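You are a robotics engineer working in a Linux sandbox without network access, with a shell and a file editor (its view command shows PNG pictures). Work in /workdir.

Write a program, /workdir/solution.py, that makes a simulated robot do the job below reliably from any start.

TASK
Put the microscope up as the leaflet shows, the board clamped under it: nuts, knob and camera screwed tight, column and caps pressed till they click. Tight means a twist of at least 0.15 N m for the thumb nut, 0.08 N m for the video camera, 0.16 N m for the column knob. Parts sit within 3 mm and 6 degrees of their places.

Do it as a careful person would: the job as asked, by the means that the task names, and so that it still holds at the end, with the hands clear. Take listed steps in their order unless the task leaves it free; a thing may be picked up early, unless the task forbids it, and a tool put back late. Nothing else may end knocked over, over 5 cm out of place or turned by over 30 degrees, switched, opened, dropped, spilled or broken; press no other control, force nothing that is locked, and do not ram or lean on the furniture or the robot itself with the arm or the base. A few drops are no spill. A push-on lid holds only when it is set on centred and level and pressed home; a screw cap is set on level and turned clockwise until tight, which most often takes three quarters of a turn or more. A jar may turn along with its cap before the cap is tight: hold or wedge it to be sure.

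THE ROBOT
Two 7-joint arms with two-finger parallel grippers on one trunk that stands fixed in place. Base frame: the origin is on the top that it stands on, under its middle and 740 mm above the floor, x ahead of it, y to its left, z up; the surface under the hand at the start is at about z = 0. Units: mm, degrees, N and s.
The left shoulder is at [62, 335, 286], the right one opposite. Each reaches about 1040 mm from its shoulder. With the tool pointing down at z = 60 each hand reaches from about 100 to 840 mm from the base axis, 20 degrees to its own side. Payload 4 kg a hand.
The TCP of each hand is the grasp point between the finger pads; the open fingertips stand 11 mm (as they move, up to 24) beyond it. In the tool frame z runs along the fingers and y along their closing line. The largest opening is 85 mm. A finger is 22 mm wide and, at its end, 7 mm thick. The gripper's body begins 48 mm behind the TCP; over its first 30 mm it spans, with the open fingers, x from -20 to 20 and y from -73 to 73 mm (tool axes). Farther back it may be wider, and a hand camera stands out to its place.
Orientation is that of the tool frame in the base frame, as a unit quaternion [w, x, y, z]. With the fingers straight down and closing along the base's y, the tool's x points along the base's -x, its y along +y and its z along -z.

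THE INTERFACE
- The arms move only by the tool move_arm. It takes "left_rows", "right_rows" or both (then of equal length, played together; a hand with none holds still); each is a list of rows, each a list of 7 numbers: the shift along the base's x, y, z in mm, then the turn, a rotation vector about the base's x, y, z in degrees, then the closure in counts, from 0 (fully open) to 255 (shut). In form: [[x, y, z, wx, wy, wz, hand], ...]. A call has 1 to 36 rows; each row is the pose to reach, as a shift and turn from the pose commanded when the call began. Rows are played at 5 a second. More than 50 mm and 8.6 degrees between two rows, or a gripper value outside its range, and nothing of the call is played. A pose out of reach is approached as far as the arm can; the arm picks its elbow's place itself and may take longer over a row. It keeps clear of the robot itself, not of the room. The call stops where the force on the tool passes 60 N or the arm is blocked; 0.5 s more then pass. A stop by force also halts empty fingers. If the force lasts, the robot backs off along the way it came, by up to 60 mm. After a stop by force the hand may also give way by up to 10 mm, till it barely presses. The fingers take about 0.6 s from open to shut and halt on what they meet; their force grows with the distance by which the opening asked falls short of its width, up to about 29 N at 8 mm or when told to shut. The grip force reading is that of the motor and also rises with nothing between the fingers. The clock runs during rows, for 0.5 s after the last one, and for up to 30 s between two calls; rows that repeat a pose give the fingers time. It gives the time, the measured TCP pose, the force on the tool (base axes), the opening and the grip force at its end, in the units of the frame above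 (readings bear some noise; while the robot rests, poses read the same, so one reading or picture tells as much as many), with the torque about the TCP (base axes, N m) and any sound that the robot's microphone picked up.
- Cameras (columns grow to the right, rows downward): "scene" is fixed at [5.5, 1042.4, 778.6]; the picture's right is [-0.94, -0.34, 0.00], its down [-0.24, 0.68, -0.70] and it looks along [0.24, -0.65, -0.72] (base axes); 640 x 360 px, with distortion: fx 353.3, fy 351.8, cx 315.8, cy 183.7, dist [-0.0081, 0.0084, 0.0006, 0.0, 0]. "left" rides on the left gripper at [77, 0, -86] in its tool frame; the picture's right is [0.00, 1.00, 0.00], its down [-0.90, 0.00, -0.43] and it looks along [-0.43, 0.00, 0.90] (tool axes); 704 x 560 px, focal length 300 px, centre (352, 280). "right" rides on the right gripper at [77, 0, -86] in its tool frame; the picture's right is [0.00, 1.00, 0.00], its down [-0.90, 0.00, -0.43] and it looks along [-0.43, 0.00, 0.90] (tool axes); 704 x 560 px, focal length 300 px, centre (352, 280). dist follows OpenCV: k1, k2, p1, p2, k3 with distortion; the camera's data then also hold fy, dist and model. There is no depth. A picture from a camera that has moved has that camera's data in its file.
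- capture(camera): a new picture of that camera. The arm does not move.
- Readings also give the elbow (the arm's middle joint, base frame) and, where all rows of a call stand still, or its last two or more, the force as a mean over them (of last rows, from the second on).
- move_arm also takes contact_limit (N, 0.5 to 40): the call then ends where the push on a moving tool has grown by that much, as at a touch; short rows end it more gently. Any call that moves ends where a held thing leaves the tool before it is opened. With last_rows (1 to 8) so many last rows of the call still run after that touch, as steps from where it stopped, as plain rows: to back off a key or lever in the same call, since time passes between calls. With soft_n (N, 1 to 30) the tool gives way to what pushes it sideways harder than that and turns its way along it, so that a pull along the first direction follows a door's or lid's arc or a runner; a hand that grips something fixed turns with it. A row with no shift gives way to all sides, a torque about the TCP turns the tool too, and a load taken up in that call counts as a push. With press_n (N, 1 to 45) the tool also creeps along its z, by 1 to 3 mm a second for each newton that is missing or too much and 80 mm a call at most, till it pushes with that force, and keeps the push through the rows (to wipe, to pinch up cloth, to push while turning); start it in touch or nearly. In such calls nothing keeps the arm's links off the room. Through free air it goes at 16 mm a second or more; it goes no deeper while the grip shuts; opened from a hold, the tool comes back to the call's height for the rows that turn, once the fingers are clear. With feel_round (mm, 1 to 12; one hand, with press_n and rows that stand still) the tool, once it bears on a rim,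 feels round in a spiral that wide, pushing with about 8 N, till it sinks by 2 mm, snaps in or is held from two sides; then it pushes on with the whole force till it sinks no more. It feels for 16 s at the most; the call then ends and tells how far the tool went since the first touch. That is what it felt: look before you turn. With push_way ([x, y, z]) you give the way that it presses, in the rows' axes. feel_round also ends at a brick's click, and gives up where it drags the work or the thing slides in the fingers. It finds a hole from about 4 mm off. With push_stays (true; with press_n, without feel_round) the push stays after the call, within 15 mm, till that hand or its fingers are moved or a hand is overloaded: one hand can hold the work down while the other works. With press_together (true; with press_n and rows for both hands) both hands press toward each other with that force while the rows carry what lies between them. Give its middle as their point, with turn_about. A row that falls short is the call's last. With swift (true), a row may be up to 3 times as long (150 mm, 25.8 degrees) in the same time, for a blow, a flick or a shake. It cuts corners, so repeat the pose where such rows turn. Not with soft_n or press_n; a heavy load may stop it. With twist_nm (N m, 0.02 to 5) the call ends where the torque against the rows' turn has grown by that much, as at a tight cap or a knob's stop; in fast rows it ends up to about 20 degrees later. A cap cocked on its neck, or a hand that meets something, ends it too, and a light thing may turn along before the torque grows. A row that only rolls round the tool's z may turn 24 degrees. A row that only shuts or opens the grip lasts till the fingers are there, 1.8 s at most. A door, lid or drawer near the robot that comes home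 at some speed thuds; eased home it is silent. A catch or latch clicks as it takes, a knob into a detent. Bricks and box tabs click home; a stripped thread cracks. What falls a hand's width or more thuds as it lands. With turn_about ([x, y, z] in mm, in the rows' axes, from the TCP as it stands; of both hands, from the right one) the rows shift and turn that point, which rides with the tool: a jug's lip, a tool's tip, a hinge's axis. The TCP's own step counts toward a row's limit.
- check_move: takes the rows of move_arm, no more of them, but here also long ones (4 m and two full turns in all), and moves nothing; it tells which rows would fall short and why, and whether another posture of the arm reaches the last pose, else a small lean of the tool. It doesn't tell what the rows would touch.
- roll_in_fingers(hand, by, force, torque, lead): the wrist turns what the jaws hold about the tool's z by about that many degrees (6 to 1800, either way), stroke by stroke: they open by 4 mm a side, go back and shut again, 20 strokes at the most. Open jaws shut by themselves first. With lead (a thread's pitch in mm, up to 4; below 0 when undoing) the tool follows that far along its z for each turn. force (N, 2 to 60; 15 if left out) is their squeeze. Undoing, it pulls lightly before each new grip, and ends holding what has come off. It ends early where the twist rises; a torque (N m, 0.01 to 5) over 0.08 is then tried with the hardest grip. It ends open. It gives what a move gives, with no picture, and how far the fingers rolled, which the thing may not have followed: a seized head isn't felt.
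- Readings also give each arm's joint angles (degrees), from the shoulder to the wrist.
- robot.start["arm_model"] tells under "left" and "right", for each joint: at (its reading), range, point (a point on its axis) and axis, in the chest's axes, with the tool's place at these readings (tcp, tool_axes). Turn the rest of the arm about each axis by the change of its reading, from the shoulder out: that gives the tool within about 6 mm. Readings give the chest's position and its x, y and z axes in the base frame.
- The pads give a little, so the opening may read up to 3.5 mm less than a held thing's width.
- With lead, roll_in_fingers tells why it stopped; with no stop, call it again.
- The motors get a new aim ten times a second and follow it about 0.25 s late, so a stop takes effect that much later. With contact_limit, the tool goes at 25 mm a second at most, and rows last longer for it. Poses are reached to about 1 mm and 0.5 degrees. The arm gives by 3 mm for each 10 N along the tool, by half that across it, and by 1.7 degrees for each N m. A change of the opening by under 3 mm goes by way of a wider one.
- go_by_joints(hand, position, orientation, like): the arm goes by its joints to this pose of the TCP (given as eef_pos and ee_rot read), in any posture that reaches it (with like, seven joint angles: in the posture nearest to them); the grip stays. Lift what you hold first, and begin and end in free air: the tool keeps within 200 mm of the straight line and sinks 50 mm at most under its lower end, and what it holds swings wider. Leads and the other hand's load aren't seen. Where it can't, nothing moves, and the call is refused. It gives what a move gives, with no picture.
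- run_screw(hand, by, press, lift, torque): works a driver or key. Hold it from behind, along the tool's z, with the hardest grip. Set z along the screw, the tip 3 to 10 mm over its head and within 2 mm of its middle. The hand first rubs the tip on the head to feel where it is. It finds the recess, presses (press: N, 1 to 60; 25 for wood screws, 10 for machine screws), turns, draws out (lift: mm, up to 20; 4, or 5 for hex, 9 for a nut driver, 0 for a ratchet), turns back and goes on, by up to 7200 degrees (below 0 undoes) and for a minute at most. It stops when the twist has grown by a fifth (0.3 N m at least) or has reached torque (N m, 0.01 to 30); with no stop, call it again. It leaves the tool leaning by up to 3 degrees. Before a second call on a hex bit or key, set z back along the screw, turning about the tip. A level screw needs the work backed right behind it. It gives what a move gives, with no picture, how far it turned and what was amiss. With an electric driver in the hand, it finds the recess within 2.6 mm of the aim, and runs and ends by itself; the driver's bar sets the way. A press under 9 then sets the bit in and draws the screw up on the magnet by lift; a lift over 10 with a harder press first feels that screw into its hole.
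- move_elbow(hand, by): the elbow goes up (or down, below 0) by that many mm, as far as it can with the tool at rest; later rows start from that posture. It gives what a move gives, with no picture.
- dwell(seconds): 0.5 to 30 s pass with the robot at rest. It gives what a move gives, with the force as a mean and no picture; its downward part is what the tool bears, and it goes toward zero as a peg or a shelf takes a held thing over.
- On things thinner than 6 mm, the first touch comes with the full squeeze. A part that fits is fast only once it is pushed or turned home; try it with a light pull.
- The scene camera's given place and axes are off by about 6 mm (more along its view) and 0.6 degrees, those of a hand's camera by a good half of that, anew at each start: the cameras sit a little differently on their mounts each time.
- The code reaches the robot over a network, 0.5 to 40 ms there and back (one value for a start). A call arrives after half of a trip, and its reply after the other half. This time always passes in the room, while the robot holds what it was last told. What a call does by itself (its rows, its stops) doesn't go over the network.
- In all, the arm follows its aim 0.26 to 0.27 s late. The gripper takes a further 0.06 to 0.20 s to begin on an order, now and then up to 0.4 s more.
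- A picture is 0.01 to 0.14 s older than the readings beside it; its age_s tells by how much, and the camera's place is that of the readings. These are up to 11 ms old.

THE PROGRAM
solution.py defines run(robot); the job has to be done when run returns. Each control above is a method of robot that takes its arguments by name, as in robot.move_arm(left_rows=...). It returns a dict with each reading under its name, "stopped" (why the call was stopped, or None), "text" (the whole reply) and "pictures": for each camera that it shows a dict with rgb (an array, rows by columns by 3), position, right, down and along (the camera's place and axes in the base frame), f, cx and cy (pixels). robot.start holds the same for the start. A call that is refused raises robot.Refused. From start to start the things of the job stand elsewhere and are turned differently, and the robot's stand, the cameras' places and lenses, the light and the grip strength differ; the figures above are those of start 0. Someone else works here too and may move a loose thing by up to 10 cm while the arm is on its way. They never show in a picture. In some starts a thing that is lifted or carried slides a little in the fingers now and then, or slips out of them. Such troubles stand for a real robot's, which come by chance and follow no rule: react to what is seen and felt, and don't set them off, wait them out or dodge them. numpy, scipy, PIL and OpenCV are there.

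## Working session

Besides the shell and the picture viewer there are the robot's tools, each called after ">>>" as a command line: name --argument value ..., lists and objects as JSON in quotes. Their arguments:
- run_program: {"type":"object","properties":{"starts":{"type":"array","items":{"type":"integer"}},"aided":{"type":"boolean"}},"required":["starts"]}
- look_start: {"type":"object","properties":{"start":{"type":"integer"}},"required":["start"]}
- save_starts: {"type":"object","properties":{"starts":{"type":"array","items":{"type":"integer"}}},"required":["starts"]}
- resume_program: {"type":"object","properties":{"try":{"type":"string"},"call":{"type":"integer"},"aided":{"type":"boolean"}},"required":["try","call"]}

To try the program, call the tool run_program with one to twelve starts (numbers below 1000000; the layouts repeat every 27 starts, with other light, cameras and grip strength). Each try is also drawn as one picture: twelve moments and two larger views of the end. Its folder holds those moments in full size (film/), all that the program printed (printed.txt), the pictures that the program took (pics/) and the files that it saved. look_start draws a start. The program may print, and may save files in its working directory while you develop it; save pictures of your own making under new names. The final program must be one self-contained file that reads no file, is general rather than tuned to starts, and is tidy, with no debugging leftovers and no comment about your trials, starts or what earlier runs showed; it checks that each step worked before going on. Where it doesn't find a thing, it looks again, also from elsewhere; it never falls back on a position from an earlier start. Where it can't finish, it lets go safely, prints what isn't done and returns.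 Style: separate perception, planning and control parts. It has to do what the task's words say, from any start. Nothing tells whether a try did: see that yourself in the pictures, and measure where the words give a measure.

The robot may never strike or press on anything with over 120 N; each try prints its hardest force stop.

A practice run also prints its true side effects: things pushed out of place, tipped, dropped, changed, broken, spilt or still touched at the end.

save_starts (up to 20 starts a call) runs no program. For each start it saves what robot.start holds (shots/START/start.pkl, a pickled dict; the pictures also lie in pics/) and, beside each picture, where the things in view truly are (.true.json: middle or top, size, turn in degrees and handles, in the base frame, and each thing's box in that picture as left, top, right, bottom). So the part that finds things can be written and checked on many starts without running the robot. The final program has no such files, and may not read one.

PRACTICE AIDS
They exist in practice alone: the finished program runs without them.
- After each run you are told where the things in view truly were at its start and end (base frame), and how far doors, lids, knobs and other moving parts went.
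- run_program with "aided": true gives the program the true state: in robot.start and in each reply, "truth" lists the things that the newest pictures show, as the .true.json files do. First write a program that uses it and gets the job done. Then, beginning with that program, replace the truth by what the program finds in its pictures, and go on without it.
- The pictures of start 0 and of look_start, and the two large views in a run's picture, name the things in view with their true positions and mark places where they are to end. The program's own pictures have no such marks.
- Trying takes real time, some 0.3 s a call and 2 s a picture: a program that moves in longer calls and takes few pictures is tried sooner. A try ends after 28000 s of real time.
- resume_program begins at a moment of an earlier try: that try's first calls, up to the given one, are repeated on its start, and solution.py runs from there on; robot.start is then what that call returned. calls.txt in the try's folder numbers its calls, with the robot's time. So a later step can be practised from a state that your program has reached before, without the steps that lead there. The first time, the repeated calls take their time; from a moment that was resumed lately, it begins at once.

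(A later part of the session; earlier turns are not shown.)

```bash
cd /workdir; cat src/35_grasps.py src/30_routes.py
```

```text
STAND_OFF = 70.0            # from where the hand looks at a part before it takes it
HOVER = 42.0                # how far over its goal a part is held while the hand looks at both
LEAST_ROOM = 1.2
STEEPEST = 68.0
LONGEST_STROKE = 140
FAIR, DEAR = 6.5, 20.0      # costs of one transfer
REGRASP = 2.5               # the cost of setting a part down and taking it up again
SHOULDER_RADIUS = 67.0      # how far an arm's base stands out from its axis as it swings
TILTS = (np.arange(0, 360, 90)[:, None] + (0, 7, 15, 25, 35, 45, 55, 65, 75, 83)).ravel()


@dataclass(eq=False)
class Berth:
    """A place out of which a part is lifted straight up, or into which it is lowered."""
    kind: Kind
    place: np.ndarray       # in the host's frame, if there is a host
    host: Thing = None
    travel: float = 3.0     # the height over the place at which part and berth first meet
    step: Step = None       # the step that is done once the part is here

    @property
    def pose(self):
        return self.host.pose @ self.place if self.host else self.place

    @property
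    def thread(self):
        return self.step.thread if self.step else None

    @property
    def floor(self):
        """The height that the fingertips stay above."""
        if self.host:
            return self.pose[2, 3] + self.kind.finger_floor
        return max(carry(self.pose, self.kind.corners)[:, 2].min() + 0.4, 1.2)

    @property
    def lie(self):
        """The row that gives the height of the part's own points over that floor."""
        return tuple((self.pose[2] - (0, 0, 0, self.floor)).round(3))


@dataclass(eq=False)
class Grasp:
    tool: np.ndarray        # in the part's frame
    width: float
    cost: float = 0.0


@dataclass
class Stance:
    """How an arm stands while the part that it holds is in a berth."""
    likeness: np.ndarray    # the part's turn against the berth
    joints: np.ndarray
    opening: float          # of the fingers as they come or leave
    cost: float
    stroke: float = 0.0     # how far the hand can turn the part clockwise from here


@dataclass
class Transfer:
    part: Thing
    hand: str
    grasp: Grasp
    take: Stance
    source: Berth
    goal: Berth
    cost: float


def tool_places(grip, tool, ups):
    """Places for a tool that is turned in one way, with its pads on a grip and above the floors.

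    Each of the ups gives a point's height over one floor."""
    tip, poses = fingertip(grip.width), []
    axes = ups[:, :3] @ (grip.frame @ tool)[:3, :3]
    reach = grip.breadth / 2 - 9
    sideways = np.r_[0, -4, 4, between([-reach], [reach], 14)[:, 0] if reach > 8 else []]
    top = max(grip.high - 12, (grip.low + grip.high) / 2)
    heights = np.r_[np.arange(top, max(grip.low, top - 60), -18), top + 4, top + 8, top + 11]
    for margin, x, z in itertools.product((0.0, 4.4), sideways, heights):
        pose = grip.frame @ shift(x, 0, z) @ tool @ shift(z=10 - tip)
        for up, slope, along in zip(ups, np.abs(axes), axes * (1, 0, 1)):
            lowest = up @ pose @ (0, 0, tip, 1) - slope[:2] @ (PAD_WIDTH / 2, grip.width / 2 + 10)
            pose, margin = pose @ shift(*along * max(0.0, margin - lowest) / (along @ along)), 0.0
        if all(length(pose[:3, 3] - other[:3, 3]) > 1.5 for other in poses):
            poses.append(pose)
    return poses


def looseness(kind, grip, tool, ups):
    """A cost for pads that cover little of a grip or are far from the centre of gravity."""
    tip = fingertip(grip.width)
    face = lattice(np.linspace(-0.5, 0.5, 41) * grip.breadth, [0],
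                   np.linspace(grip.low, grip.high, 31))
    on_pad = carry(inverse(tool) @ grip.frame, face)
    on_pad = on_pad[(np.abs(on_pad[:, 0]) < PAD_WIDTH / 2 - 1)
                    & (on_pad[:, 2] < tip - 0.5) & (on_pad[:, 2] > tip - PAD_LENGTH)]
    if len(on_pad) < 3 or tip - on_pad[:, 2].min() < 2.5:
        return np.inf
    middle, bite = on_pad.mean(0), tip - on_pad[:, 2].min()
    lever = length(np.cross(carry(tool, middle) - kind.centre, ups[:, :3])).max()
    return 8 / bite + 3 / length(on_pad.std(0)) + (middle[0] / 6) ** 2 + (lever / 40) ** 2


@lru_cache(maxsize=32)
def grasps_for(kind, *lies):
    """The ways to hold a part that suit each of its lies, the best first."""
    ups, grasps = np.array(lies), []
    for grip, tool in itertools.product(kind.grips, spin(TILTS, 1) @ DOWN):
        axes = ups[:, :3] @ (grip.frame @ tool)[:3, :3]
        tilts = angle_between(axes, -Z)
        if tilts.max() < STEEPEST and np.abs(axes[:, 1]).max() < 0.75:
            cost = grip.cost + np.sum((tilts / 45) ** 2 + tilts / 60)
            for pose in tool_places(grip, tool, ups):
                loose = looseness(kind, grip, pose, ups)
                grasps += [Grasp(pose @ flip, grip.width, cost + loose) for flip in spin((0, 180))]
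    return sorted(grasps, key=lambda grasp: grasp.cost)


@lru_cache(maxsize=4096)
def clears_its_part(kind, grasp):
    balls = hand_balls(round(grasp.width + 6))
    middles = carry(grasp.tool @ np.array([shift(z=-back) for back in (0, 10, 25)]), balls[:, :3])
    return (kind.skin_tree.query(middles, distance_upper_bound=62)[0] - balls[:, 3]).min() > 0.8


def awkwardness(joints):
    """A cost for postures near the joints' limits, with a straight wrist or across the trunk."""
    near_limits = np.sum(np.maximum(0, 1 - slack(joints) / 18) ** 2, -1)
    straight_wrist = np.maximum(0, 1 - np.abs(joints[..., 5]) / 30) ** 2
    across_trunk = np.maximum(0, joints[..., 0] - 82) / 5
    twisted = np.abs(joints[..., [4, 6]]).sum(-1) / 400
    cost = 2 * near_limits + 4 * straight_wrist + across_trunk + twisted
    return np.where((slack(joints).min(-1) > 1) & (np.abs(joints[..., 5]) > 10), cost, np.inf)


def tightness(room):
    """A cost for having little room."""
    return np.where(room > LEAST_ROOM, 4 * np.maximum(0.0, 1 - room / 14) ** 2, np.inf)


def within_reach(hand, berth):
    return length((berth.pose[:3, 3] - SHOULDER[hand])[:2]) < 960


def lean_from(one, other, kind):
    """How far a part has to be tipped to get from one lie into another."""
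    return angle_between((one @ kind.likenesses)[:, 2, :3], other[2, :3]).min()


def way_out(part, room):
    """How far a part has to rise to be clear of what it is threaded on or stuck in."""
    heights = part.heights_under(room.points([part]), 2.0) - part.points[:, 2].min()
    heights = np.r_[3.0, np.sort(heights[heights > 3]), np.inf]
    return heights[np.argmax(np.diff(heights) > 8)]


class Approach:
    """Finds how one hand can come at one berth."""

    def __init__(self, obstacles, berth, leeway=0.0):
        self.obstacles, self.hand, self.berth, self.leeway = obstacles, obstacles.hand, berth, leeway
        self.floor, self.stances = berth.floor, {}

    def room_at(self, tools, joints, opening):
        return self.obstacles.room_for_arm(joints, opening, NO_LOAD, tools, self.floor) + self.leeway

    def misgivings(self, tools):
        """A cost for each tool pose that is like one with which something went wrong."""
        return np.array([sum(REGRASP for other in self.obstacles.mishaps if max(gap(tool, other)) < 25)
                         for tool in tools])

    def stroke_from(self, tool, joints, opening):
        """How far the hand can swing clockwise round the berth's axis."""
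        angles, pose = np.arange(0, LONGEST_STROKE + 1, 10), self.berth.pose
        tools = pose @ spin(-angles) @ inverse(pose) @ tool
        track = posture(self.hand, tools, is_flipped(joints))
        fine = ((awkwardness(track) < 3.5)
                & (np.abs(np.diff(track, axis=0, prepend=track[:1])).max(1) < 25)
                & (self.room_at(tools, track, opening) > LEAST_ROOM))
        return angles[max(0, np.cumprod(fine).sum() - 1)]

    def stance(self, grasp, flipped):
        if (grasp, flipped) not in self.stances:
            self.stances[grasp, flipped] = self.best_stance(grasp, flipped)
        return self.stances[grasp, flipped]

    def best_stance(self, grasp, flipped):
        berth, best, least = self.berth, None, np.inf
        likenesses = berth.kind.likenesses if is_upright(berth.pose) else np.eye(4)[None]
        tools = berth.pose @ likenesses @ grasp.tool
        if np.isinf(awkwardness(posture(self.hand, tools, flipped))).all():
            return None
        costs = tightness(self.obstacles.room_for_hand(tools, grasp.width, floor=self.floor) + self.leeway)
        if np.isinf(costs).all():
            return None
        misgivings = self.misgivings(tools)
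        outward = [tools @ shift(z=-back) for back in (0, 8, 20, 40, STAND_OFF)]
        upward = [shift(z=rise) @ tools for rise in np.linspace(0, berth.travel + HOVER, 5)]
        tools = np.stack(outward + upward, 1)
        joints = posture(self.hand, tools, flipped)
        awkward = awkwardness(joints).max(-1) + misgivings
        for k in np.argsort(costs + awkward):
            if costs[k] + awkward[k] >= least:
                break
            way, track = tools[k], joints[k]
            shut = self.room_at(way[5:], track[5:], grasp.width).min()
            for spare, cost in ((8.0, 0.0), (5.0, 0.3), (3.0, 1.0)) if shut > LEAST_ROOM else ():
                opening = grasp.width + 2 * spare
                room = min(shut, self.room_at(way[:5], track[:5], opening).min())
                cost += awkward[k] + tightness(room)
                if cost < least:
                    stroke = (self.stroke_from(way[0], track[0], opening) if berth.thread
                              else LONGEST_STROKE)
                    cost += 2 * (LONGEST_STROKE / max(stroke, 1) - 1)
                    if stroke >= 40 and cost < least:
                        best = Stance(likenesses[k], track[0], opening, cost, stroke)
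                        least = 0.8 * cost - 0.1
                if room == shut:
                    break
        return best


class Planner:
    """Plans the transfers of one part. The hands come with a cost for using each."""

    def __init__(self, room, hands, part):
        self.room, self.hands, self.part = room, hands, part
        self.source = Berth(part.kind, part.pose, travel=way_out(part, room))
        obstacles = cache(lambda hand: Obstacles(room, hand, without=[part]))
        self.approach = cache(lambda hand, berth: Approach(obstacles(hand), berth))

    def transfer(self, source, goal, budget):
        """The best way from one berth to another in a single grasp, if any is cheap enough."""
        kind, best = self.part.kind, None
        hands = [hand for hand in self.hands if within_reach(hand, source) and within_reach(hand, goal)]
        grasps = grasps_for(kind, source.lie, goal.lie)
        for grasp, hand, flipped in itertools.product(grasps, hands, (False, True)):
            cost = self.hands[hand] + grasp.cost + 1.2 * flipped
            ends = self.approach(hand, source), self.approach(hand, goal)
            for end in sorted(ends, key=lambda approach: -len(approach.stances)):
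                stance = cost < budget and clears_its_part(kind, grasp) and end.stance(grasp, flipped)
                cost += stance.cost if stance else np.inf
            if cost < budget:
                best = Transfer(self.part, hand, grasp, ends[0].stance(grasp, flipped), source, goal, cost)
                budget = 0.9 * cost - 0.1
        return best

    def first_of(self, count, source, goal, budget):
        """The first of so many transfers from one berth to another, with the cost of them all."""
        if count == 1:
            return self.transfer(source, goal, min(budget, DEAR))
        best = None
        for stopover in self.stopovers if self.transfer(goal, goal, DEAR) else ():
            first = self.transfer(source, stopover, min(budget - 2 * REGRASP, DEAR))
            onward = first and self.first_of(count - 1, stopover, goal, budget - first.cost - REGRASP)
            if onward:
                best = replace(first, cost=first.cost + REGRASP + onward.cost)
                budget = 0.9 * best.cost
                if best.cost < FAIR * count:
                    break
        return best

    def free_spots(self, count):
        """Places on the table with much room round them, where both hands reach if that can be."""
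        spots = lattice(np.arange(120, 620, 20.0), np.arange(-700, 900, 20.0), [0.0])
        space = cKDTree(self.room.points([self.part])[:, :2]).query(spots[:, :2])[0]
        space = np.minimum(space, self.room.table.depth_of(spots)) - self.part.kind.radius
        merit = np.minimum(space, 60.0)
        for shoulder in SHOULDER.values():
            merit -= 0.2 * np.maximum(0, np.abs(length(spots[:, :2] - shoulder[:2]) - 480) - 190)
        chosen = []
        for spot in spots[space > 8][np.argsort(-merit[space > 8])]:
            if len(chosen) < count and all(length(spot - other) > 120 for other in chosen):
                chosen.append(spot)
        return chosen

    @cached_property
    def stopovers(self):
        """Berths in which the part can be left, to be taken up anew."""
        room, kind, lie, berths = self.room, self.part.kind, self.part.pose, []
        feet = [thing for thing in room.things if thing.kind is FOOT and kind is LAMP]
        for foot, step, yaw in itertools.product(feet, steps_with(kind), (0, 180, 90, 270)):
            berth = Berth(kind, step.place @ spin(yaw), foot, step.travel)
            others = cKDTree(room.points([self.part, foot]))
            if others.query(Thing(kind, berth.pose).points)[0].min() > 6:
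                berths.append(berth)
        usual = kind.usual_rests[0]
        rests = sorted(kind.rests, key=lambda rest: lean_from(rest, lie, kind) if kind.found_lying
                       else lean_from(rest, usual, kind) + lean_from(rest, lie, kind) / 2)
        for rest, spot in itertools.product(rests[:1 if kind.found_lying or lie[2, 2] > 0.9 else 2],
                                            self.free_spots(3)):
            rest = min(rest @ kind.likenesses, key=lambda alike: angle_between(alike[2, :3], lie[2, :3]))
            rest = shift(*-carry(rest, kind.centre)[:2]) @ rest
            yaws = np.arange(0, 360 / (kind.symmetry if is_upright(rest) else 1), 60)
            berths += [Berth(kind, shift(*spot) @ yaw @ rest) for yaw in spin(yaws)]
        return berths


def plan_transfer(room, hands, parts, goal):
    """Which of the parts to take and where to bring it: to the goal, or else to a stopover."""
    planners, best = [Planner(room, hands, part) for part in parts], None
    for count in (1, 2, 3):
        for planner in planners:
            if count == 1 or not best or best.cost > FAIR * count:
                best = planner.first_of(count, planner.source, goal, best.cost if best else np.inf) or best
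        if best and best.cost < FAIR * (count + 1):
            break
    return best


def way_aside(room, assembly):
    """A short, free way for the foot if the screen would else come too near an arm's base."""
    screen = Thing(SCREEN, assembly.foot.pose @ place_on_foot(steps_with(SCREEN)[0]))
    outline_from_above = cKDTree(screen.points[:, :2])
    ways = lattice(np.arange(-36, 37, 4.0), np.arange(-36, 37, 4.0), [0.0])
    to_axes = np.min([outline_from_above.query((axis - ways)[:, :2])[0]
                      for axis in SHOULDER.values()], 0)
    if to_axes[length(ways).argmin()] > SHOULDER_RADIUS + 3:
        return None
    ways = ways[(to_axes > SHOULDER_RADIUS + 13) & (length(ways) < 38)]
    others = cKDTree(room.points(assembly.things))
    gaps = np.array([others.query(assembly.foot.points + way)[0].min() for way in ways])
    merits = np.where(gaps > 10, np.minimum(gaps, 30) - length(ways) / 3, -np.inf)
    return ways[merits.argmax()] if np.isfinite(merits).any() else None


# ======================================================================================
# Planning
# ======================================================================================

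ROOMY = 25.0                # more room than this is no better
SCANT = 2.0                 # the least room through which the arm is moved at speed
KEEP_OUT = 74.0             # the robot keeps its hands so far from the axes of its bases
LOOKING_HEIGHT = 345.0
ABOVE_ALL = 295.0           # nothing on the table is taller
NO_LOAD = np.zeros((0, 4))
PARKED = np.array([[swing, 0.0, 0.0, 80.0, 0.0, 100.0, 0.0] for swing in (-110, -135, -160)])


@dataclass
class Room:
    """What is known of the robot's surroundings."""
    table: Table
    things: list
    clutter: np.ndarray = field(default_factory=lambda: np.zeros((0, 3)))
    surveyed: bool = False
    mishaps: list = field(default_factory=list)     # tool poses that were aimed for in vain

    def besides(self, *things):
        return [thing for thing in self.things if thing not in things]

    def points(self, without=()):
        return np.concatenate([self.clutter] + [thing.points for thing in self.besides(*without)])


class Obstacles:
    """What one arm has to keep clear of.

    The pads are taken to stay above a floor, so that nothing lower is in their way."""

    def __init__(self, room, hand, other_joints=PARKED[0], without=()):
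        self.hand, self.table, self.mishaps = hand, room.table, room.mishaps
        self.level = 0.0 if room.surveyed else ABOVE_ALL
        self.other = whole_arm_balls(OTHER[hand], other_joints)
        points = room.points(without)
        self.above = cache(lambda floor: cKDTree(points[points[:, 2] > floor - 0.2],
                                                 compact_nodes=False, balanced_tree=False))

    def room_for_balls(self, middles, radii, tree):
        """The least room round the balls of each row."""
        room = np.minimum(self.table.room_to_walls(middles, radii), ROOMY)
        for group in (radii <= 12, radii > 12):
            if group.any():
                nearest = tree.query(middles[:, group], distance_upper_bound=radii[group].max() + ROOMY)[0]
                room[:, group] = np.minimum(room[:, group], nearest - radii[group])
        return room.min(1)

    def room_for_hand(self, tools, opening, load=NO_LOAD, floor=0.0):
        """The room round the hand. That round the pads counts more, as their place is surer."""
        balls = np.vstack([hand_balls(round(opening)), load])
        middles, radii = carry(tools, balls[:, :3]), balls[:, 3]
        pad = radii < PAD_THICKNESS * 0.7
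        return np.min([3 * self.room_for_balls(middles[:, pad], radii[pad], self.above(round(floor, 1))) - 1.5,
                       self.room_for_balls(middles[:, ~pad], radii[~pad], self.above(0.0)),
                       (middles[:, ~pad, 2] - radii[~pad]).min(1) - self.level], 0)

    def room_for_arm(self, joints, opening, load=NO_LOAD, tools=None, floor=0.0):
        tools = chain(self.hand, joints)[2] if tools is None else tools
        links = link_middles(self.hand, joints)[:, 3:]
        radii = np.full(links.shape[1], ARM_RADIUS)
        return np.min([self.room_for_hand(tools, opening, load, floor),
                       self.room_for_balls(links, radii, self.above(0.0)),
                       self.room_to_robot(tools, links, opening)], 0)

    def room_to_robot(self, tools, links, opening):
        """The room beyond the distance that the robot keeps from its other arm and its bases."""
        hand = carry(tools, [(0, 0, 0), (50, 0, -100), (30, 0, -200), (0, 0, -300)])
        bulk = np.concatenate([links, hand], 1)
        to_other = length(bulk[:, :, None] - self.other[:, :3]) - self.other[:, 3] - 65
        balls = hand_balls(round(opening))
        balls = balls[balls[:, 0] > -30]        # the robot doesn't count the box opposite the camera
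        off = carry(tools, balls[:, :3])[:, :, None] - list(SHOULDER.values())
        to_bases = length(np.maximum(off, (-np.inf, -np.inf, 0))).min(2) - balls[:, 3] - KEEP_OUT
        return np.minimum(to_other.min((1, 2)), 3 * to_bases.min(1))


def raised(hand, joints, height):
    """The posture with the tool at least that high, drawn in as far as that needs."""
    _, wrist, tool = chain(hand, joints)
    rise = max(0.0, height - tool[2, 3])
    way = wrist + rise * Z - SHOULDER[hand]
    reach = min(length(way[:2]), np.sqrt(max(720.0 ** 2 - way[2] ** 2, 1.0)))
    pull = unit(way[:2]) * reach - way[:2] if rise else (0, 0)
    return posture(hand, shift(*pull, rise) @ tool, is_flipped(joints)) if rise else joints


def tucked(start, end):
    """Two postures between which the hand swings high up and close to the arm's own axis."""
    roll = np.copysign(90.0, start[6] + end[6])
    return [np.array([joints[0], -22.0, 0.0, 92.0, 0.0, 104.0, roll]) for joints in (start, end)]


def folded(start, end, share):
    """A posture between two others in which a straight wrist doesn't reach far out."""
    swing = start[0] + share * (end[0] - start[0])
    return np.r_[swing, -25.0, 0.0, 130.0, (start + end)[4:] * (0.5, 0.0, 0.5)]


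class Router:
    """Finds ways for an arm from one posture to another."""

    def __init__(self, obstacles, start, end, opening, load=NO_LOAD):
        self.obstacles, self.hand, self.opening, self.load = obstacles, obstacles.hand, opening, load
        self.start, self.end = start, end
        self.end_places, self.end_rooms = self.survey(np.array([start, end]))

    def survey(self, joints):
        """The tool's place and the room round the arm in each posture."""
        tools = chain(self.hand, joints)[2]
        room = self.obstacles.room_for_arm(joints, self.opening, self.load, tools)
        return tools[:, :3, 3], np.minimum(room, tools[:, 2, 3] - 25 - self.obstacles.level)

    def tightest(self, stops):
        """The least room on a way, of the places that have less than is wanted there."""
        if slack(np.array(stops)).min() < min(0.0, slack(self.start).min(), slack(self.end).min()):
            return -np.inf
        places, room = self.survey(np.concatenate([between(a, b, 3.0) for a, b in zip(stops, stops[1:])]))
        wanted = self.end_rooms - 1.5 + 0.1 * length(places[:, None] - self.end_places)
        return room[room < wanted.min(1, initial=18.0)].min(initial=np.inf)

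    def ways_out(self, joints):
        """The best few ways that lead aside from a posture and then up."""
        tool = chain(self.hand, joints)[2]
        asides = [shift(*reach * way[:2], 35) @ tool
                  for reach in (50, 120) for way in spin(np.arange(0, 360, 45))[:, 0]]
        asides = posture(self.hand, np.array(asides), is_flipped(joints))
        asides = [joints] + [aside for aside in asides if self.tightest([joints, aside]) > SCANT]
        ways = [max(([aside, raised(self.hand, aside, height)] for aside in asides),
                    key=lambda way: self.tightest([joints, *way])) for height in (190, 310, 430)]
        return [way for way in ways if self.tightest([joints, *way]) > SCANT]

    def detours(self):
        """Series of postures that might lead from the start to the end, the low and plain ones first."""
        over = [[raised(self.hand, joints, height) for joints in (self.start, self.end)]
                for height in (130, 190, 250, 310, 370, 430)]
        if is_flipped(self.start) != is_flipped(self.end):
            for (up, down), share in itertools.product(over[2:], (0.5, 0.0, 1.0)):
                yield [up, folded(up, down, share), down]
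        yield from [[], *over]
        yield from ([up, *tucked(up, down), down] for up, down in over[1::2])
        for up, down in itertools.product(self.ways_out(self.start), self.ways_out(self.end)):
            first, last = tucked(up[-1], down[-1])
            middles = [[], [first, last], [folded(up[-1], down[-1], 0.5)]]
            if is_flipped(self.start) != is_flipped(self.end):
                middles += [[first, last, folded(last, down[-1], 1.0)],
                            [folded(up[-1], first, 0.0), first, last]]
            for middle in middles:
                yield up + middle + down[::-1]

    def route(self, skipped=0):
        """The postures of the first roomy way, or else of the least tight; None if there is none."""
        best_room, best = SCANT, None
        for detour in itertools.islice(self.detours(), skipped, None):
            stops = [self.start, *detour, self.end]
            if len(self.load) and len({is_flipped(joints) for joints in stops}) > 1:
                continue
            room = self.tightest(stops)
            if room > best_room:
                best_room, best = room, stops
            if room == np.inf:
                break
        return best and straightened(self.hand, best)


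def straightened(hand, stops):
    """The stops after the first, with more wherever the tool would stray far from a line."""
    route = []
    for start, end in zip(stops, stops[1:]):
        if np.abs(end - start).max() > 0.05:
            track = chain(hand, np.linspace(start, end, 9))[2][:, :3, 3]
            strays = (length(track - np.linspace(track[0], track[-1], 9)).max() > 100
                      or np.abs(end - start).max() > 130 or track[:, 2].min() < track[[0, -1], 2].min() - 30)
            route += straightened(hand, [start, (start + end) / 2, end]) if strays else [end]
    return route


def postures_round(hand, place, height):
    """For each of four sides, postures from which the camera sees a place; the best first."""
    outward = heading(place - SHOULDER[hand])
    return [posture(hand, np.array([
        shift(*place) @ spin(outward) @ spin(-lean, 1) @ spin(side + aside) @ DOWN
        @ shift(0.36 * above - 46, 0, -above)
        for above in (height, height + 90, height + 200) for lean in (0, 25, -20) for aside in (0, 25, -25)]))
        for side in (45, 135, 225, 315)]


def survey_postures(hand, offset):
    """Postures on two rings round an arm, from which its camera sees all within its reach."""
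    stops = [(265, 0, swing) for swing in np.arange(-90, 91, 45) + 45 * offset]
    stops += [(535, 12, swing) for swing in np.arange(100, -81, -20) + 20 * offset]
    tools = np.array([shift(*SHOULDER[hand][:2]) @ spin(SIDE[hand] * swing)
                      @ shift(reach, 0, LOOKING_HEIGHT) @ spin(180 - tilt, 1) @ spin(180)
                      for reach, tilt, swing in stops])
    return posture(hand, tools)
```

```bash
cd /workdir; cat src/27_track.py src/23_fit.py src/45_skills.py
```

```text
IN_FINGERS = np.array([0.35, 0.3, 3.0, 1.0, 6.0, 1.0])
PLAY = np.array([1.0, 1.0, 0.15, 0.3, 0.3, 1.5])
ASKEW = np.array([1.0, 1.0, 1.0, 2.0, 2.0, 5.0])
IN_SOCKET = np.array([0.1, 0.1, 0.1, 2.0, 3.0, 4.0])
CHANCE, RECOGNISED = 0.18, 0.3     # marks of agreement between a thing and a picture


def likest(kind, pose, model):
    """Of the poses that look the same, the one that is nearest to a model."""
    angle, share = heading(model[:3, 0] @ pose[:3, :3]), 360 / kind.symmetry
    return pose @ spin(angle if kind.symmetry == ROUND else share * round(angle / share))


def rolled_level(thing):
    """The thing; if it is round, turned about its axis so that its grip lies level."""
    roll = heading(thing.pose[2]) if thing.kind.symmetry == ROUND else 0.0
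    return Thing(thing.kind, thing.pose @ spin(roll))


def mark_in(things, view, screens):
    """How well one view agrees with some things, of which it may show little."""
    marks, shares = np.transpose([
        Pattern(thing, view.eye, 150, [other for other in (*things, *screens) if other is not thing])
        .match(thing.pose, view, wary=False) for thing in things])
    weights = shares * [thing.kind.radius for thing in things] + 1e-6
    return float(np.average(marks, weights=weights) * min(1.0, shares.sum() / 0.2))


def adopt_best(thing, trials, view, screens, enough=RECOGNISED):
    """Gives a thing the pose of the best trial if that is good enough; the first is favoured."""
    marks = np.array([mark_in([trial], view, screens) for trial in trials])
    marks[1:] *= 0.88
    if marks.max() < enough:
        return False
    thing.pose = likest(thing.kind, trials[marks.argmax()].pose, thing.pose)
    return True


def find_placed(part, pose, view, screens):
    """Measures a part that has been let go at about a pose. False if the view doesn't show it."""
    pivot = pose @ shift(z=7)
    sagged = pivot @ turn(np.clip(np.cross(Z, part.kind.centre), -3, 3)) @ shift(z=-7)
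    trials = [Thing(part.kind, start) for start in (pose, sagged, pose, part.pose)]
    for trial in trials[:2]:
        fit([trial], [view], IN_SOCKET, (10, 5, 3, 2), pivot, screens)
    for trial in trials[2:]:
        fit([trial], [view], ASKEW, (6, 3, 2), screens=screens)
    trials[:2] = [max(trials[:2], key=lambda trial: mark_in([trial], view, screens))]
    return adopt_best(part, trials, view, screens, (CHANCE + RECOGNISED) / 2)


def find_again(thing, view, table, others):
    """Measures a loose thing from close by, though it may have been moved. False if it is gone."""
    kind, level = thing.kind, thing.pose[2, 2] > 0.9999
    if kind is LAMP and is_upright(thing.pose):
        return find_placed(thing, thing.pose, view, others)
    trials = [Thing(kind, turned_about(thing.centre, angle * Z) @ thing.pose)
              for angle in ((0, 180) if kind.symmetry == 1 else (0,))]
    rests = [shift(*-thing.pose[:2, 3]) @ thing.pose] + kind.found_lying * kind.usual_rests
    trials += [found for found, mark in Finder([view], table).find(kind, 1, others, rests)
               if mark > CONVINCING and length(found.centre - thing.centre) < 140]
    for trial in trials:
        if kind is SCREEN and gap(trial.pose, thing.pose)[1] > 90:
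            trial.pose = trial.pose @ spin(180)     # from above its two faces can't be told apart
        fit([trial], [view], ON_TABLE, (10, 5), screens=others)
        fit([trial], [view], ON_TABLE if level else LEANING, (3, 2), screens=others)
    return adopt_best(thing, trials, view, others)


def find_held(thing, view, tool, opening):
    """Measures how a thing sits in the fingers, in which it may have sunk or swung."""
    frame = tool @ shift(z=fingertip(opening) - 7)
    frame = frame @ spin(heading(frame[2, [2, 0]]), 1)
    slides = np.array([frame @ shift(z=-drop) @ spin(swing, 1)
                       for drop in np.arange(0, 25, 1.0) for swing in np.arange(-60, 61, 2.0)])
    poses = slides @ inverse(frame) @ thing.pose
    merits = Pattern(thing, view.eye, 100).match(poses, view, wary=False)
    best = np.argsort(-merits[0] * np.sqrt(merits[1]))[:3]
    trials = [Thing(thing.kind, pose) for pose in (thing.pose, *poses[best])]
    for trial in trials:
        fit([trial], [view], IN_FINGERS, (6, 4, 2, 2), frame)
    return adopt_best(thing, trials, view, ())


def ledges(things, near):
    """The heights, roughly, of the level faces round a place on which something could come to lie."""
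    faces = [thing.points[thing.kind.skin[1] @ thing.pose[2, :3] > 0.9]
             for thing in things if thing.kind is not ROBOT_STAND]
    points = np.concatenate(faces)
    points = points[length((points - near)[:, :2]) < 220]
    heights, counts = np.unique(np.round(points[thinned(points, 8.0), 2] / 14), return_counts=True)
    return sorted({0.0, *14 * heights[counts > 8]})


def laid_flat(thing, others):
    """A copy of a thing that rests squarely on what is under it."""
    kind = thing.kind
    rest = min((alike for rest in kind.rests for alike in rest @ kind.likenesses),
               key=lambda rest: angle_between(rest[2, :3], thing.pose[2, :3]))
    up = thing.pose[:3, :3] @ rest[2, :3]
    flat = Thing(kind, turned_about(thing.centre, unit(np.cross(up, Z)) * angle_between(up, Z)) @ thing.pose)
    bottom = flat.pose[2, 3] - rest[2, 3]
    heights = flat.heights_under(np.concatenate([other.points for other in others]), -2.0)
    return Thing(kind, shift(z=heights[heights < bottom + 9].max(initial=0.0) - bottom) @ flat.pose)


def misfit(thing, others):
    """How far a thing is sunk into the table or into others, or else how far it floats from them."""
    points = thing.points
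    depths = [solid.depth_of(carry(inverse(other.pose), points)).max()
              for other in others for solid in other.kind.solids]
    return abs(max(-points[:, 2].min(), *depths))


def find_fallen(kind, views, room, near, guesses, within=np.inf):
    """Things of a kind with their agreements, however and on whatever they lie; the best first."""
    if not views:
        return []
    others, finder = room.things, Finder(views, room.table, anywhere=True)
    rests = [shift(z=height) @ rest for rest in kind.rests for height in ledges(others, near)]
    twins = [other for other in others if other.kind is kind]
    finder.keep_to(near, within + kind.radius)
    things = finder.candidates(kind, 10, twins, rests + kind.usual_rests)
    found = []
    for thing in things + [Thing(kind, pose) for pose in guesses]:
        fit([thing], views, ANYHOW, (10, 6, 4, 2), screens=others)
        flat = laid_flat(thing, others)
        fit([flat], views, ON_TABLE, (4, 2), screens=others)
        for trial, trust in ((flat, 1.0), (thing, 0.9)):
            if not any(overlap(trial, other, filled=other in twins) for other in others):
                own = best_views(trial, views, 4)
                mark = trust * np.mean([mark_in([trial], view, others) for view in own])
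                mark *= np.interp(misfit(trial, others), (1, 5), (1, 0.7))
                extent = np.mean([len(outline([trial], view, others)[0]) for view in own])
                found.append(((mark - CHANCE) * extent, rolled_level(trial), mark))
    return [(thing, mark) for _, thing, mark in sorted(found, key=lambda entry: -entry[0])
            if mark > CHANCE and length(thing.centre - near) < within]


class Assembly:
    """The foot and the parts that have been fitted to it."""

    def __init__(self, foot):
        self.foot, self.parts = foot, {}

    @property
    def things(self):
        return [self.foot, *self.parts.values()]

    def berth_for(self, step):
        host = next(thing for thing in self.things if thing.kind is step.host)
        return Berth(step.kind, step.place, host, step.travel, step)

    def move_to(self, pose):
        motion = pose @ inverse(self.foot.pose)
        for thing in self.things:
            thing.pose = motion @ thing.pose

    def measure(self, view, room):
        """Brings the pose of the whole up to date. False if the view doesn't show it."""
        others = [thing for thing in room.things if thing not in self.things]
        found = Finder([view], room.table).find(FOOT, 1, [])
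        last, trials = self.foot.pose, []
        for pose in [last] + [foot.pose for foot, _ in found[:2] if max(gap(foot.pose, last)) > 4]:
            self.move_to(pose)
            fit(self.things, [view], ON_TABLE, (8, 4, 2), screens=others)
            mark = mark_in(self.things, view, others)
            trials.append((0.8 * mark if trials else mark, self.foot.pose))
        mark, pose = max(trials, key=lambda trial: trial[0])
        self.move_to(pose if mark > RECOGNISED else last)
        return mark > RECOGNISED

    def exact(self, berth, view, screens):
        """A berth's pose as a view shows it, with the play of its host."""
        if not berth.host or berth.host is self.foot:
            return berth.pose
        family = [berth.host] + [part for step, part in self.parts.items()
                                 if step.host is berth.host.kind and step.kind is SPACER]
        copies = [replace(thing) for thing in family]
        fit(copies, [view], PLAY, (6, 3, 2), shift(z=berth.travel) @ berth.pose,
            [thing for thing in screens if thing not in family])
        return copies[0].pose @ berth.place


def is_at(part, pose):
    """Whether a part sits at a pose, as nearly as its play lets it."""
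    kind, pose = part.kind, likest(part.kind, pose, part.pose)
    off = (part.centre - carry(pose, kind.centre)) / (kind.wobble, kind.wobble, 1)
    return length(off) < 2.4 and gap(part.pose, pose)[1] < 5 * kind.wobble


# How far a guess may be off: shifts along a frame's axes, then turns about them.
ON_TABLE = np.array([20.0, 20.0, 0.05, 0.05, 0.05, 20.0])
LEANING = np.array([20.0, 20.0, 1.0, 4.0, 4.0, 20.0])
ANYHOW = np.full(6, 20.0)
CAMERA_SPREAD = np.array([4.0, 4.0, 5.0, 0.4, 0.4, 0.4, 0.7])


def unhidden(points, eye, screens):
    """Which points have none of the screening things between them and the eye."""
    seen = np.ones(len(points), bool)
    for screen in screens:
        rays, way = unit(points[seen] - eye), screen.centre - eye
        if (way @ way - (rays @ way) ** 2 < screen.kind.radius ** 2).any():
            seen[seen] = ~screen.hides(eye, points[seen])
    return seen


def drawn_edges(thing, eye):
    """The samples, in the thing's frame, of the edges that a drawing from the eye would have."""
    points, _, first, second = thing.kind.edges.transpose(1, 0, 2)
    rays = points - carry(inverse(thing.pose), eye)
    one, other = np.sum(rays * first, 1) < 0, np.sum(rays * second, 1) < 0
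    return thing.kind.edges[(one != other) | (one & other & (np.sum(first * second, 1) < 0.8))]


def outline(things, view, screens=(), spacing=2.5):
    """Points on the things' edges that the view shows, and the edges' directions there."""
    edges = [(thing.pose, drawn_edges(thing, view.eye)) for thing in things]
    points = np.concatenate([carry(pose, own[:, 0]) for pose, own in edges])
    ways = np.concatenate([own[:, 1] @ pose[:3, :3].T for pose, own in edges])
    kept = np.flatnonzero(view.shows(points))
    kept = kept[unhidden(points[kept], view.eye, [*things, *screens])]
    kept = kept[thinned(view.project(points[kept]), spacing)]
    return points[kept], ways[kept]


def edge_offsets(things, view, reach, screens):
    """Seeks the picture's edge within so many pixels of each point of the outline.

    Gives the points, the pixels that each crosses its edge by for a mm's shift along each axis,
    how many pixels it should cross, and a weight."""
    points, ways = outline(things, view, screens)
    if not len(points):
        return points, points, np.zeros(0), np.zeros(0)
    pixels = view.project(points)
    along = unit(view.project(points + 0.1 * ways) - pixels)
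    across, steps = along[:, ::-1] * (1, -1), np.arange(-reach - 1, reach + 1.1, 0.5)
    lines = pixels[:, None] + steps[:, None] * across[:, None]
    profiles = np.sqrt(np.mean([cv2.remap(view.rgb, np.float32(lines + k * along[:, None]), None,
                                          cv2.INTER_LINEAR) for k in (-1, 0, 1)], 0, np.float32) + 4)
    slopes = cv2.GaussianBlur(length(profiles[:, 2:] - profiles[:, :-2]), (5, 1), 1)
    before, middle, after, steps = slopes[:, :-2], slopes[:, 1:-1], slopes[:, 2:], steps[2:-2]
    peaks = (middle > before) & (middle >= after)
    best = np.arange(len(points)), (peaks * middle * np.exp(-1.5 * (steps / reach) ** 2)).argmax(1)
    before, middle, after = before[best], middle[best], after[best]
    finer = np.clip(0.25 * (before - after) / np.minimum(before - 2 * middle + after, -1e-6), -1, 1)
    rates = np.sum((view.project(points[:, None] + 0.1 * np.eye(3)) - pixels[:, None])
                   * across[:, None], 2) / 0.1
    return points, rates, steps[best[1]] + finer, peaks[best] * np.minimum(middle / 0.6, 1) ** 2


def motion_rates(points, rates, frame):
    """How many pixels the points cross their edges by for each unit of a step in a frame."""
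    turning = np.radians(np.cross(points - frame[:3, 3], rates))
    return np.c_[rates @ frame[:3, :3], turning @ frame[:3, :3]]


def robust_step(rows, offsets, weights, gone, spread, reach):
    """The step that best explains the offsets; stray ones count for little."""
    stiffness, trust = 3.0 / spread ** 2, weights
    for _ in range(5):
        step = np.linalg.solve(rows.T @ (rows * trust[:, None]) + np.diag(stiffness),
                               rows.T @ (trust * offsets) - stiffness * gone)
        trust = weights / (1 + ((offsets - rows @ step) * 3.5 / reach) ** 2) ** 2
    return step


def fit(things, views, spread, reaches, frame=None, screens=()):
    """Moves the things as one body until their edges lie on those of the pictures."""
    frame = shift(*things[0].centre) if frame is None else frame
    guesses, gone = [thing.pose for thing in things], np.zeros(6)
    for reach in reaches:
        found = [edge_offsets(things, view, reach, screens) for view in views]
        points, rates, offsets, weights = (np.concatenate(part) for part in zip(*found))
        rows = motion_rates(points, rates, frame @ shift(*gone[:3]))
        gone += robust_step(rows, offsets, weights, gone, spread, reach)
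        for thing, guess in zip(things, guesses):
            thing.pose = moved(frame, gone) @ inverse(frame) @ guess


def calibrate(camera, views, things):
    """Finds how a camera sits on its mount, from things on the table that its views show."""
    things = [Thing(thing.kind, thing.pose) for thing in things
              if sum(view.shows(thing.centre) for view in views) >= 3]
    if len(things) < 2:
        return
    spread = np.concatenate([CAMERA_SPREAD] + [ON_TABLE] * len(things))
    for reach in (9, 6, 4, 3, 2, 2):
        found = []
        for (k, thing), view in itertools.product(enumerate(things), views):
            if view.shows(thing.centre):
                points, rates, offsets, weights = edge_offsets([thing], view, reach, ())
                rows, axis = np.zeros((len(points), len(spread))), view.pose[:3, 2]
                rows[:, :6] = -motion_rates(points, rates, view.pose)
                rows[:, 6] = -(rates @ axis) * ((points - view.eye) @ axis) / 100
                rows[:, 7 + 6 * k:13 + 6 * k] = motion_rates(points, rates, shift(*thing.centre))
                found.append((rows, offsets, weights))
        gone = np.r_[camera.error, np.zeros(6 * len(things))]
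        step = robust_step(*(np.concatenate(part) for part in zip(*found)), gone, spread, reach)
        camera.error = camera.error + step[:7]
        for view in views:
            view.apply_calibration()
        for thing, own in zip(things, step[7:].reshape(-1, 6)):
            thing.pose = shift(*own[:3]) @ turned_about(thing.centre, own[3:]) @ thing.pose
    camera.calibrated = True


def close_in(arm, tool, width):
    """Moves the open fingers round a part and shuts them; whether they have hold of it."""
    arm.glide(tool @ shift(z=-STAND_OFF + 8))
    arm.glide(tool @ shift(z=-4), WALK, contact_limit=TOUCH)
    if not arm.stopped:
        arm.settle(tool @ shift(z=-4), 0.5)
        arm.glide(tool, CREEP, contact_limit=TOUCH)
    if not arm.stopped and gap(arm.pose, tool)[0] > 2:
        arm.glide(tool, CREEP, contact_limit=TOUCH)
    return gap(arm.pose, tool)[0] < 2.5 and arm.shut_on(width)


def withdraw(arm, opening):
    """Lets go and draws the fingers back along their length."""
    arm.open_to(opening)
    arm.glide(arm.pose @ shift(z=-STAND_OFF), 8.0)


def lift_out(arm, travel):
    """Lifts what the hand holds clear of its berth; whether it came free."""
    start = arm.pose
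    for _ in range(3):
        arm.glide(shift(z=travel + HOVER) @ start, WALK, contact_limit=9.0)
        if not arm.stopped:
            return True
    return False


def likeliest_hole(taps):
    """Where a chamfered hole lies, to judge by the places round its mouth at which taps ended."""
    holes = lattice(np.arange(-6, 6.1, 0.5), np.arange(-6, 6.1, 0.5))
    off = length(holes[:, None] - taps[:, :2])
    rims = taps[:, 2] + 1.6 * np.maximum(3.2 - off, 0)
    misfits = (len(taps) * rims.var(1) / 0.8 ** 2 + (rims.mean(1) / 2.0) ** 2
               + 6 * np.exp(-(off / 0.9) ** 2).sum(1) + (length(holes) / 2.2) ** 2)
    return holes[misfits.argmin()]


def tap_in(arm, mouth):
    """Seeks a hole by light taps with a part that would swing if it were rubbed round on the rim."""
    taps = []
    for _ in range(14):
        arm.rise(mouth[2, 3] - 8 - arm.pose[2, 3], CREEP, contact_limit=TOUCH)
        taps.append((arm.pose - mouth)[:3, 3])
        if not arm.stopped or taps[-1][2] < -6:
            return True
        arm.play([shift(z=2 - min(taps[-1][2], -1)) @ arm.pose])
        over = shift(*likeliest_hole(np.array(taps)), (arm.pose - mouth)[2, 3]) @ mouth
        arm.glide(over)
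        arm.settle(over, 0.6)
    return False


def lower_into(arm, seat, travel, feel):
    """Lowers the tool to its seat, giving way sideways. Gives the height at which it ends.

    With feel, a part that bears on a rim is tapped or rubbed round on it to find the hole."""
    def height():
        return arm.pose[2, 3] - seat[2, 3]

    arm.glide(shift(z=travel + 20) @ seat)
    arm.glide(shift(z=travel + 5) @ seat, WALK, contact_limit=TOUCH)
    if not arm.stopped:
        arm.settle(shift(z=travel + 5) @ seat)
    hanging, tries, shaky = arm.force, 8, arm.part.kind.wobble > 1
    if feel and shaky and not tap_in(arm, shift(z=travel) @ seat):
        return height()
    for level, pace in ((travel - 6, CREEP), (6, WALK), (-MISSED - 3, CREEP)):
        while height() > level + 2 and tries:
            give = np.clip(0.15 * (arm.force - hanging)[:2], -1, 1) * bool(arm.stopped)
            before = height()
            arm.glide(shift(*give, level - before) @ arm.pose, CREEP if arm.stopped else pace,
                      contact_limit=TOUCH)
            tries -= 1
            if arm.clicked or arm.stopped and (height() < SEATED or not feel):
                return height()
            if arm.stopped and before - height() < 1:
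                on_rim = height() > max(travel - 16, travel / 2, 2 * SEATED) and not shaky
                arm.press(FEELING, **{"feel_round": 4} if on_rim else {})
                arm.ease()
                if arm.clicked or height() < SEATED or before - height() < 1.5:
                    return height()
    return height()


def press_home(arm):
    """Presses harder and harder until the part clicks; whether it did."""
    for force in (16.0, 24.0, 34.0):
        if not arm.clicked:
            arm.press(force, 8)
    return arm.clicked


def holds_fast(arm):
    """Whether what the fingers hold stands a light pull."""
    seat = arm.pose
    arm.rise(7.0, 0.7, contact_limit=TOUCH + 1)
    fast = bool(arm.stopped) or arm.pose[2, 3] < seat[2, 3] + 3.5
    arm.glide(seat, CREEP)
    return fast


def start_thread(arm, axis, stroke, thread):
    """Turns a part on to its thread. Gives the turns made, or zero if it hasn't caught.

    On a loose counterpart it is pressed level before and after, since a pull would tell nothing."""
    push = max(4.0, thread.press / 2)
    if thread.press:
        arm.press(push)
    turned = -arm.swing(axis, -stroke, twist_nm=thread.twist_after(0), **pressing(push))
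    if thread.press:
        arm.press(thread.press)
    arm.ease()
    return turned / 360 if turned > stroke / 2 and (thread.press or holds_fast(arm)) else 0.0


def screw_down(arm, axis, tool, stance, width, thread, turns):
    """Turns a part on, stroke by stroke, until it has stood the twist twice in a row.

    Gives whether it did, and the turns that the part has made in all."""
    most, stops, push = max(turns, thread.turns) + 2, 0, pressing(thread.press)
    while stops < 2 and turns < most and arm.shut_on(width):
        if thread.press:
            arm.press(thread.press)
        stroke = stance.stroke / (2 if stops else 1)
        turns -= arm.swing(axis, -stroke, thread.depth_after(stroke / 360),
                           twist_nm=thread.twist_after(turns), **push) / 360
        stops = stops + 1 if "torque" in arm.stopped else 0
        if stops == 2:
            arm.swing(axis, -REBOUND, **push)
        elif arm.stopped and not stops:
            most = turns
        if thread.press:
            arm.ease()
        arm.open_to(stance.opening)
        start = shift(z=-thread.depth_after(turns)) @ tool
        arm.swing(axis, heading((start @ inverse(arm.pose))[:3, 0]), arm.pose[2, 3] - start[2, 3])
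        arm.settle(start, 0.6)
    return stops == 2 and turns > thread.turns - 1.2, turns


def let_down(arm):
    """Lowers what the hand holds until it touches something, and lets go."""
    for _ in range(5):
        arm.rise(-100.0, WALK, contact_limit=TOUCH)
        if arm.stopped:
            break
    withdraw(arm, arm.opening + 16)
```

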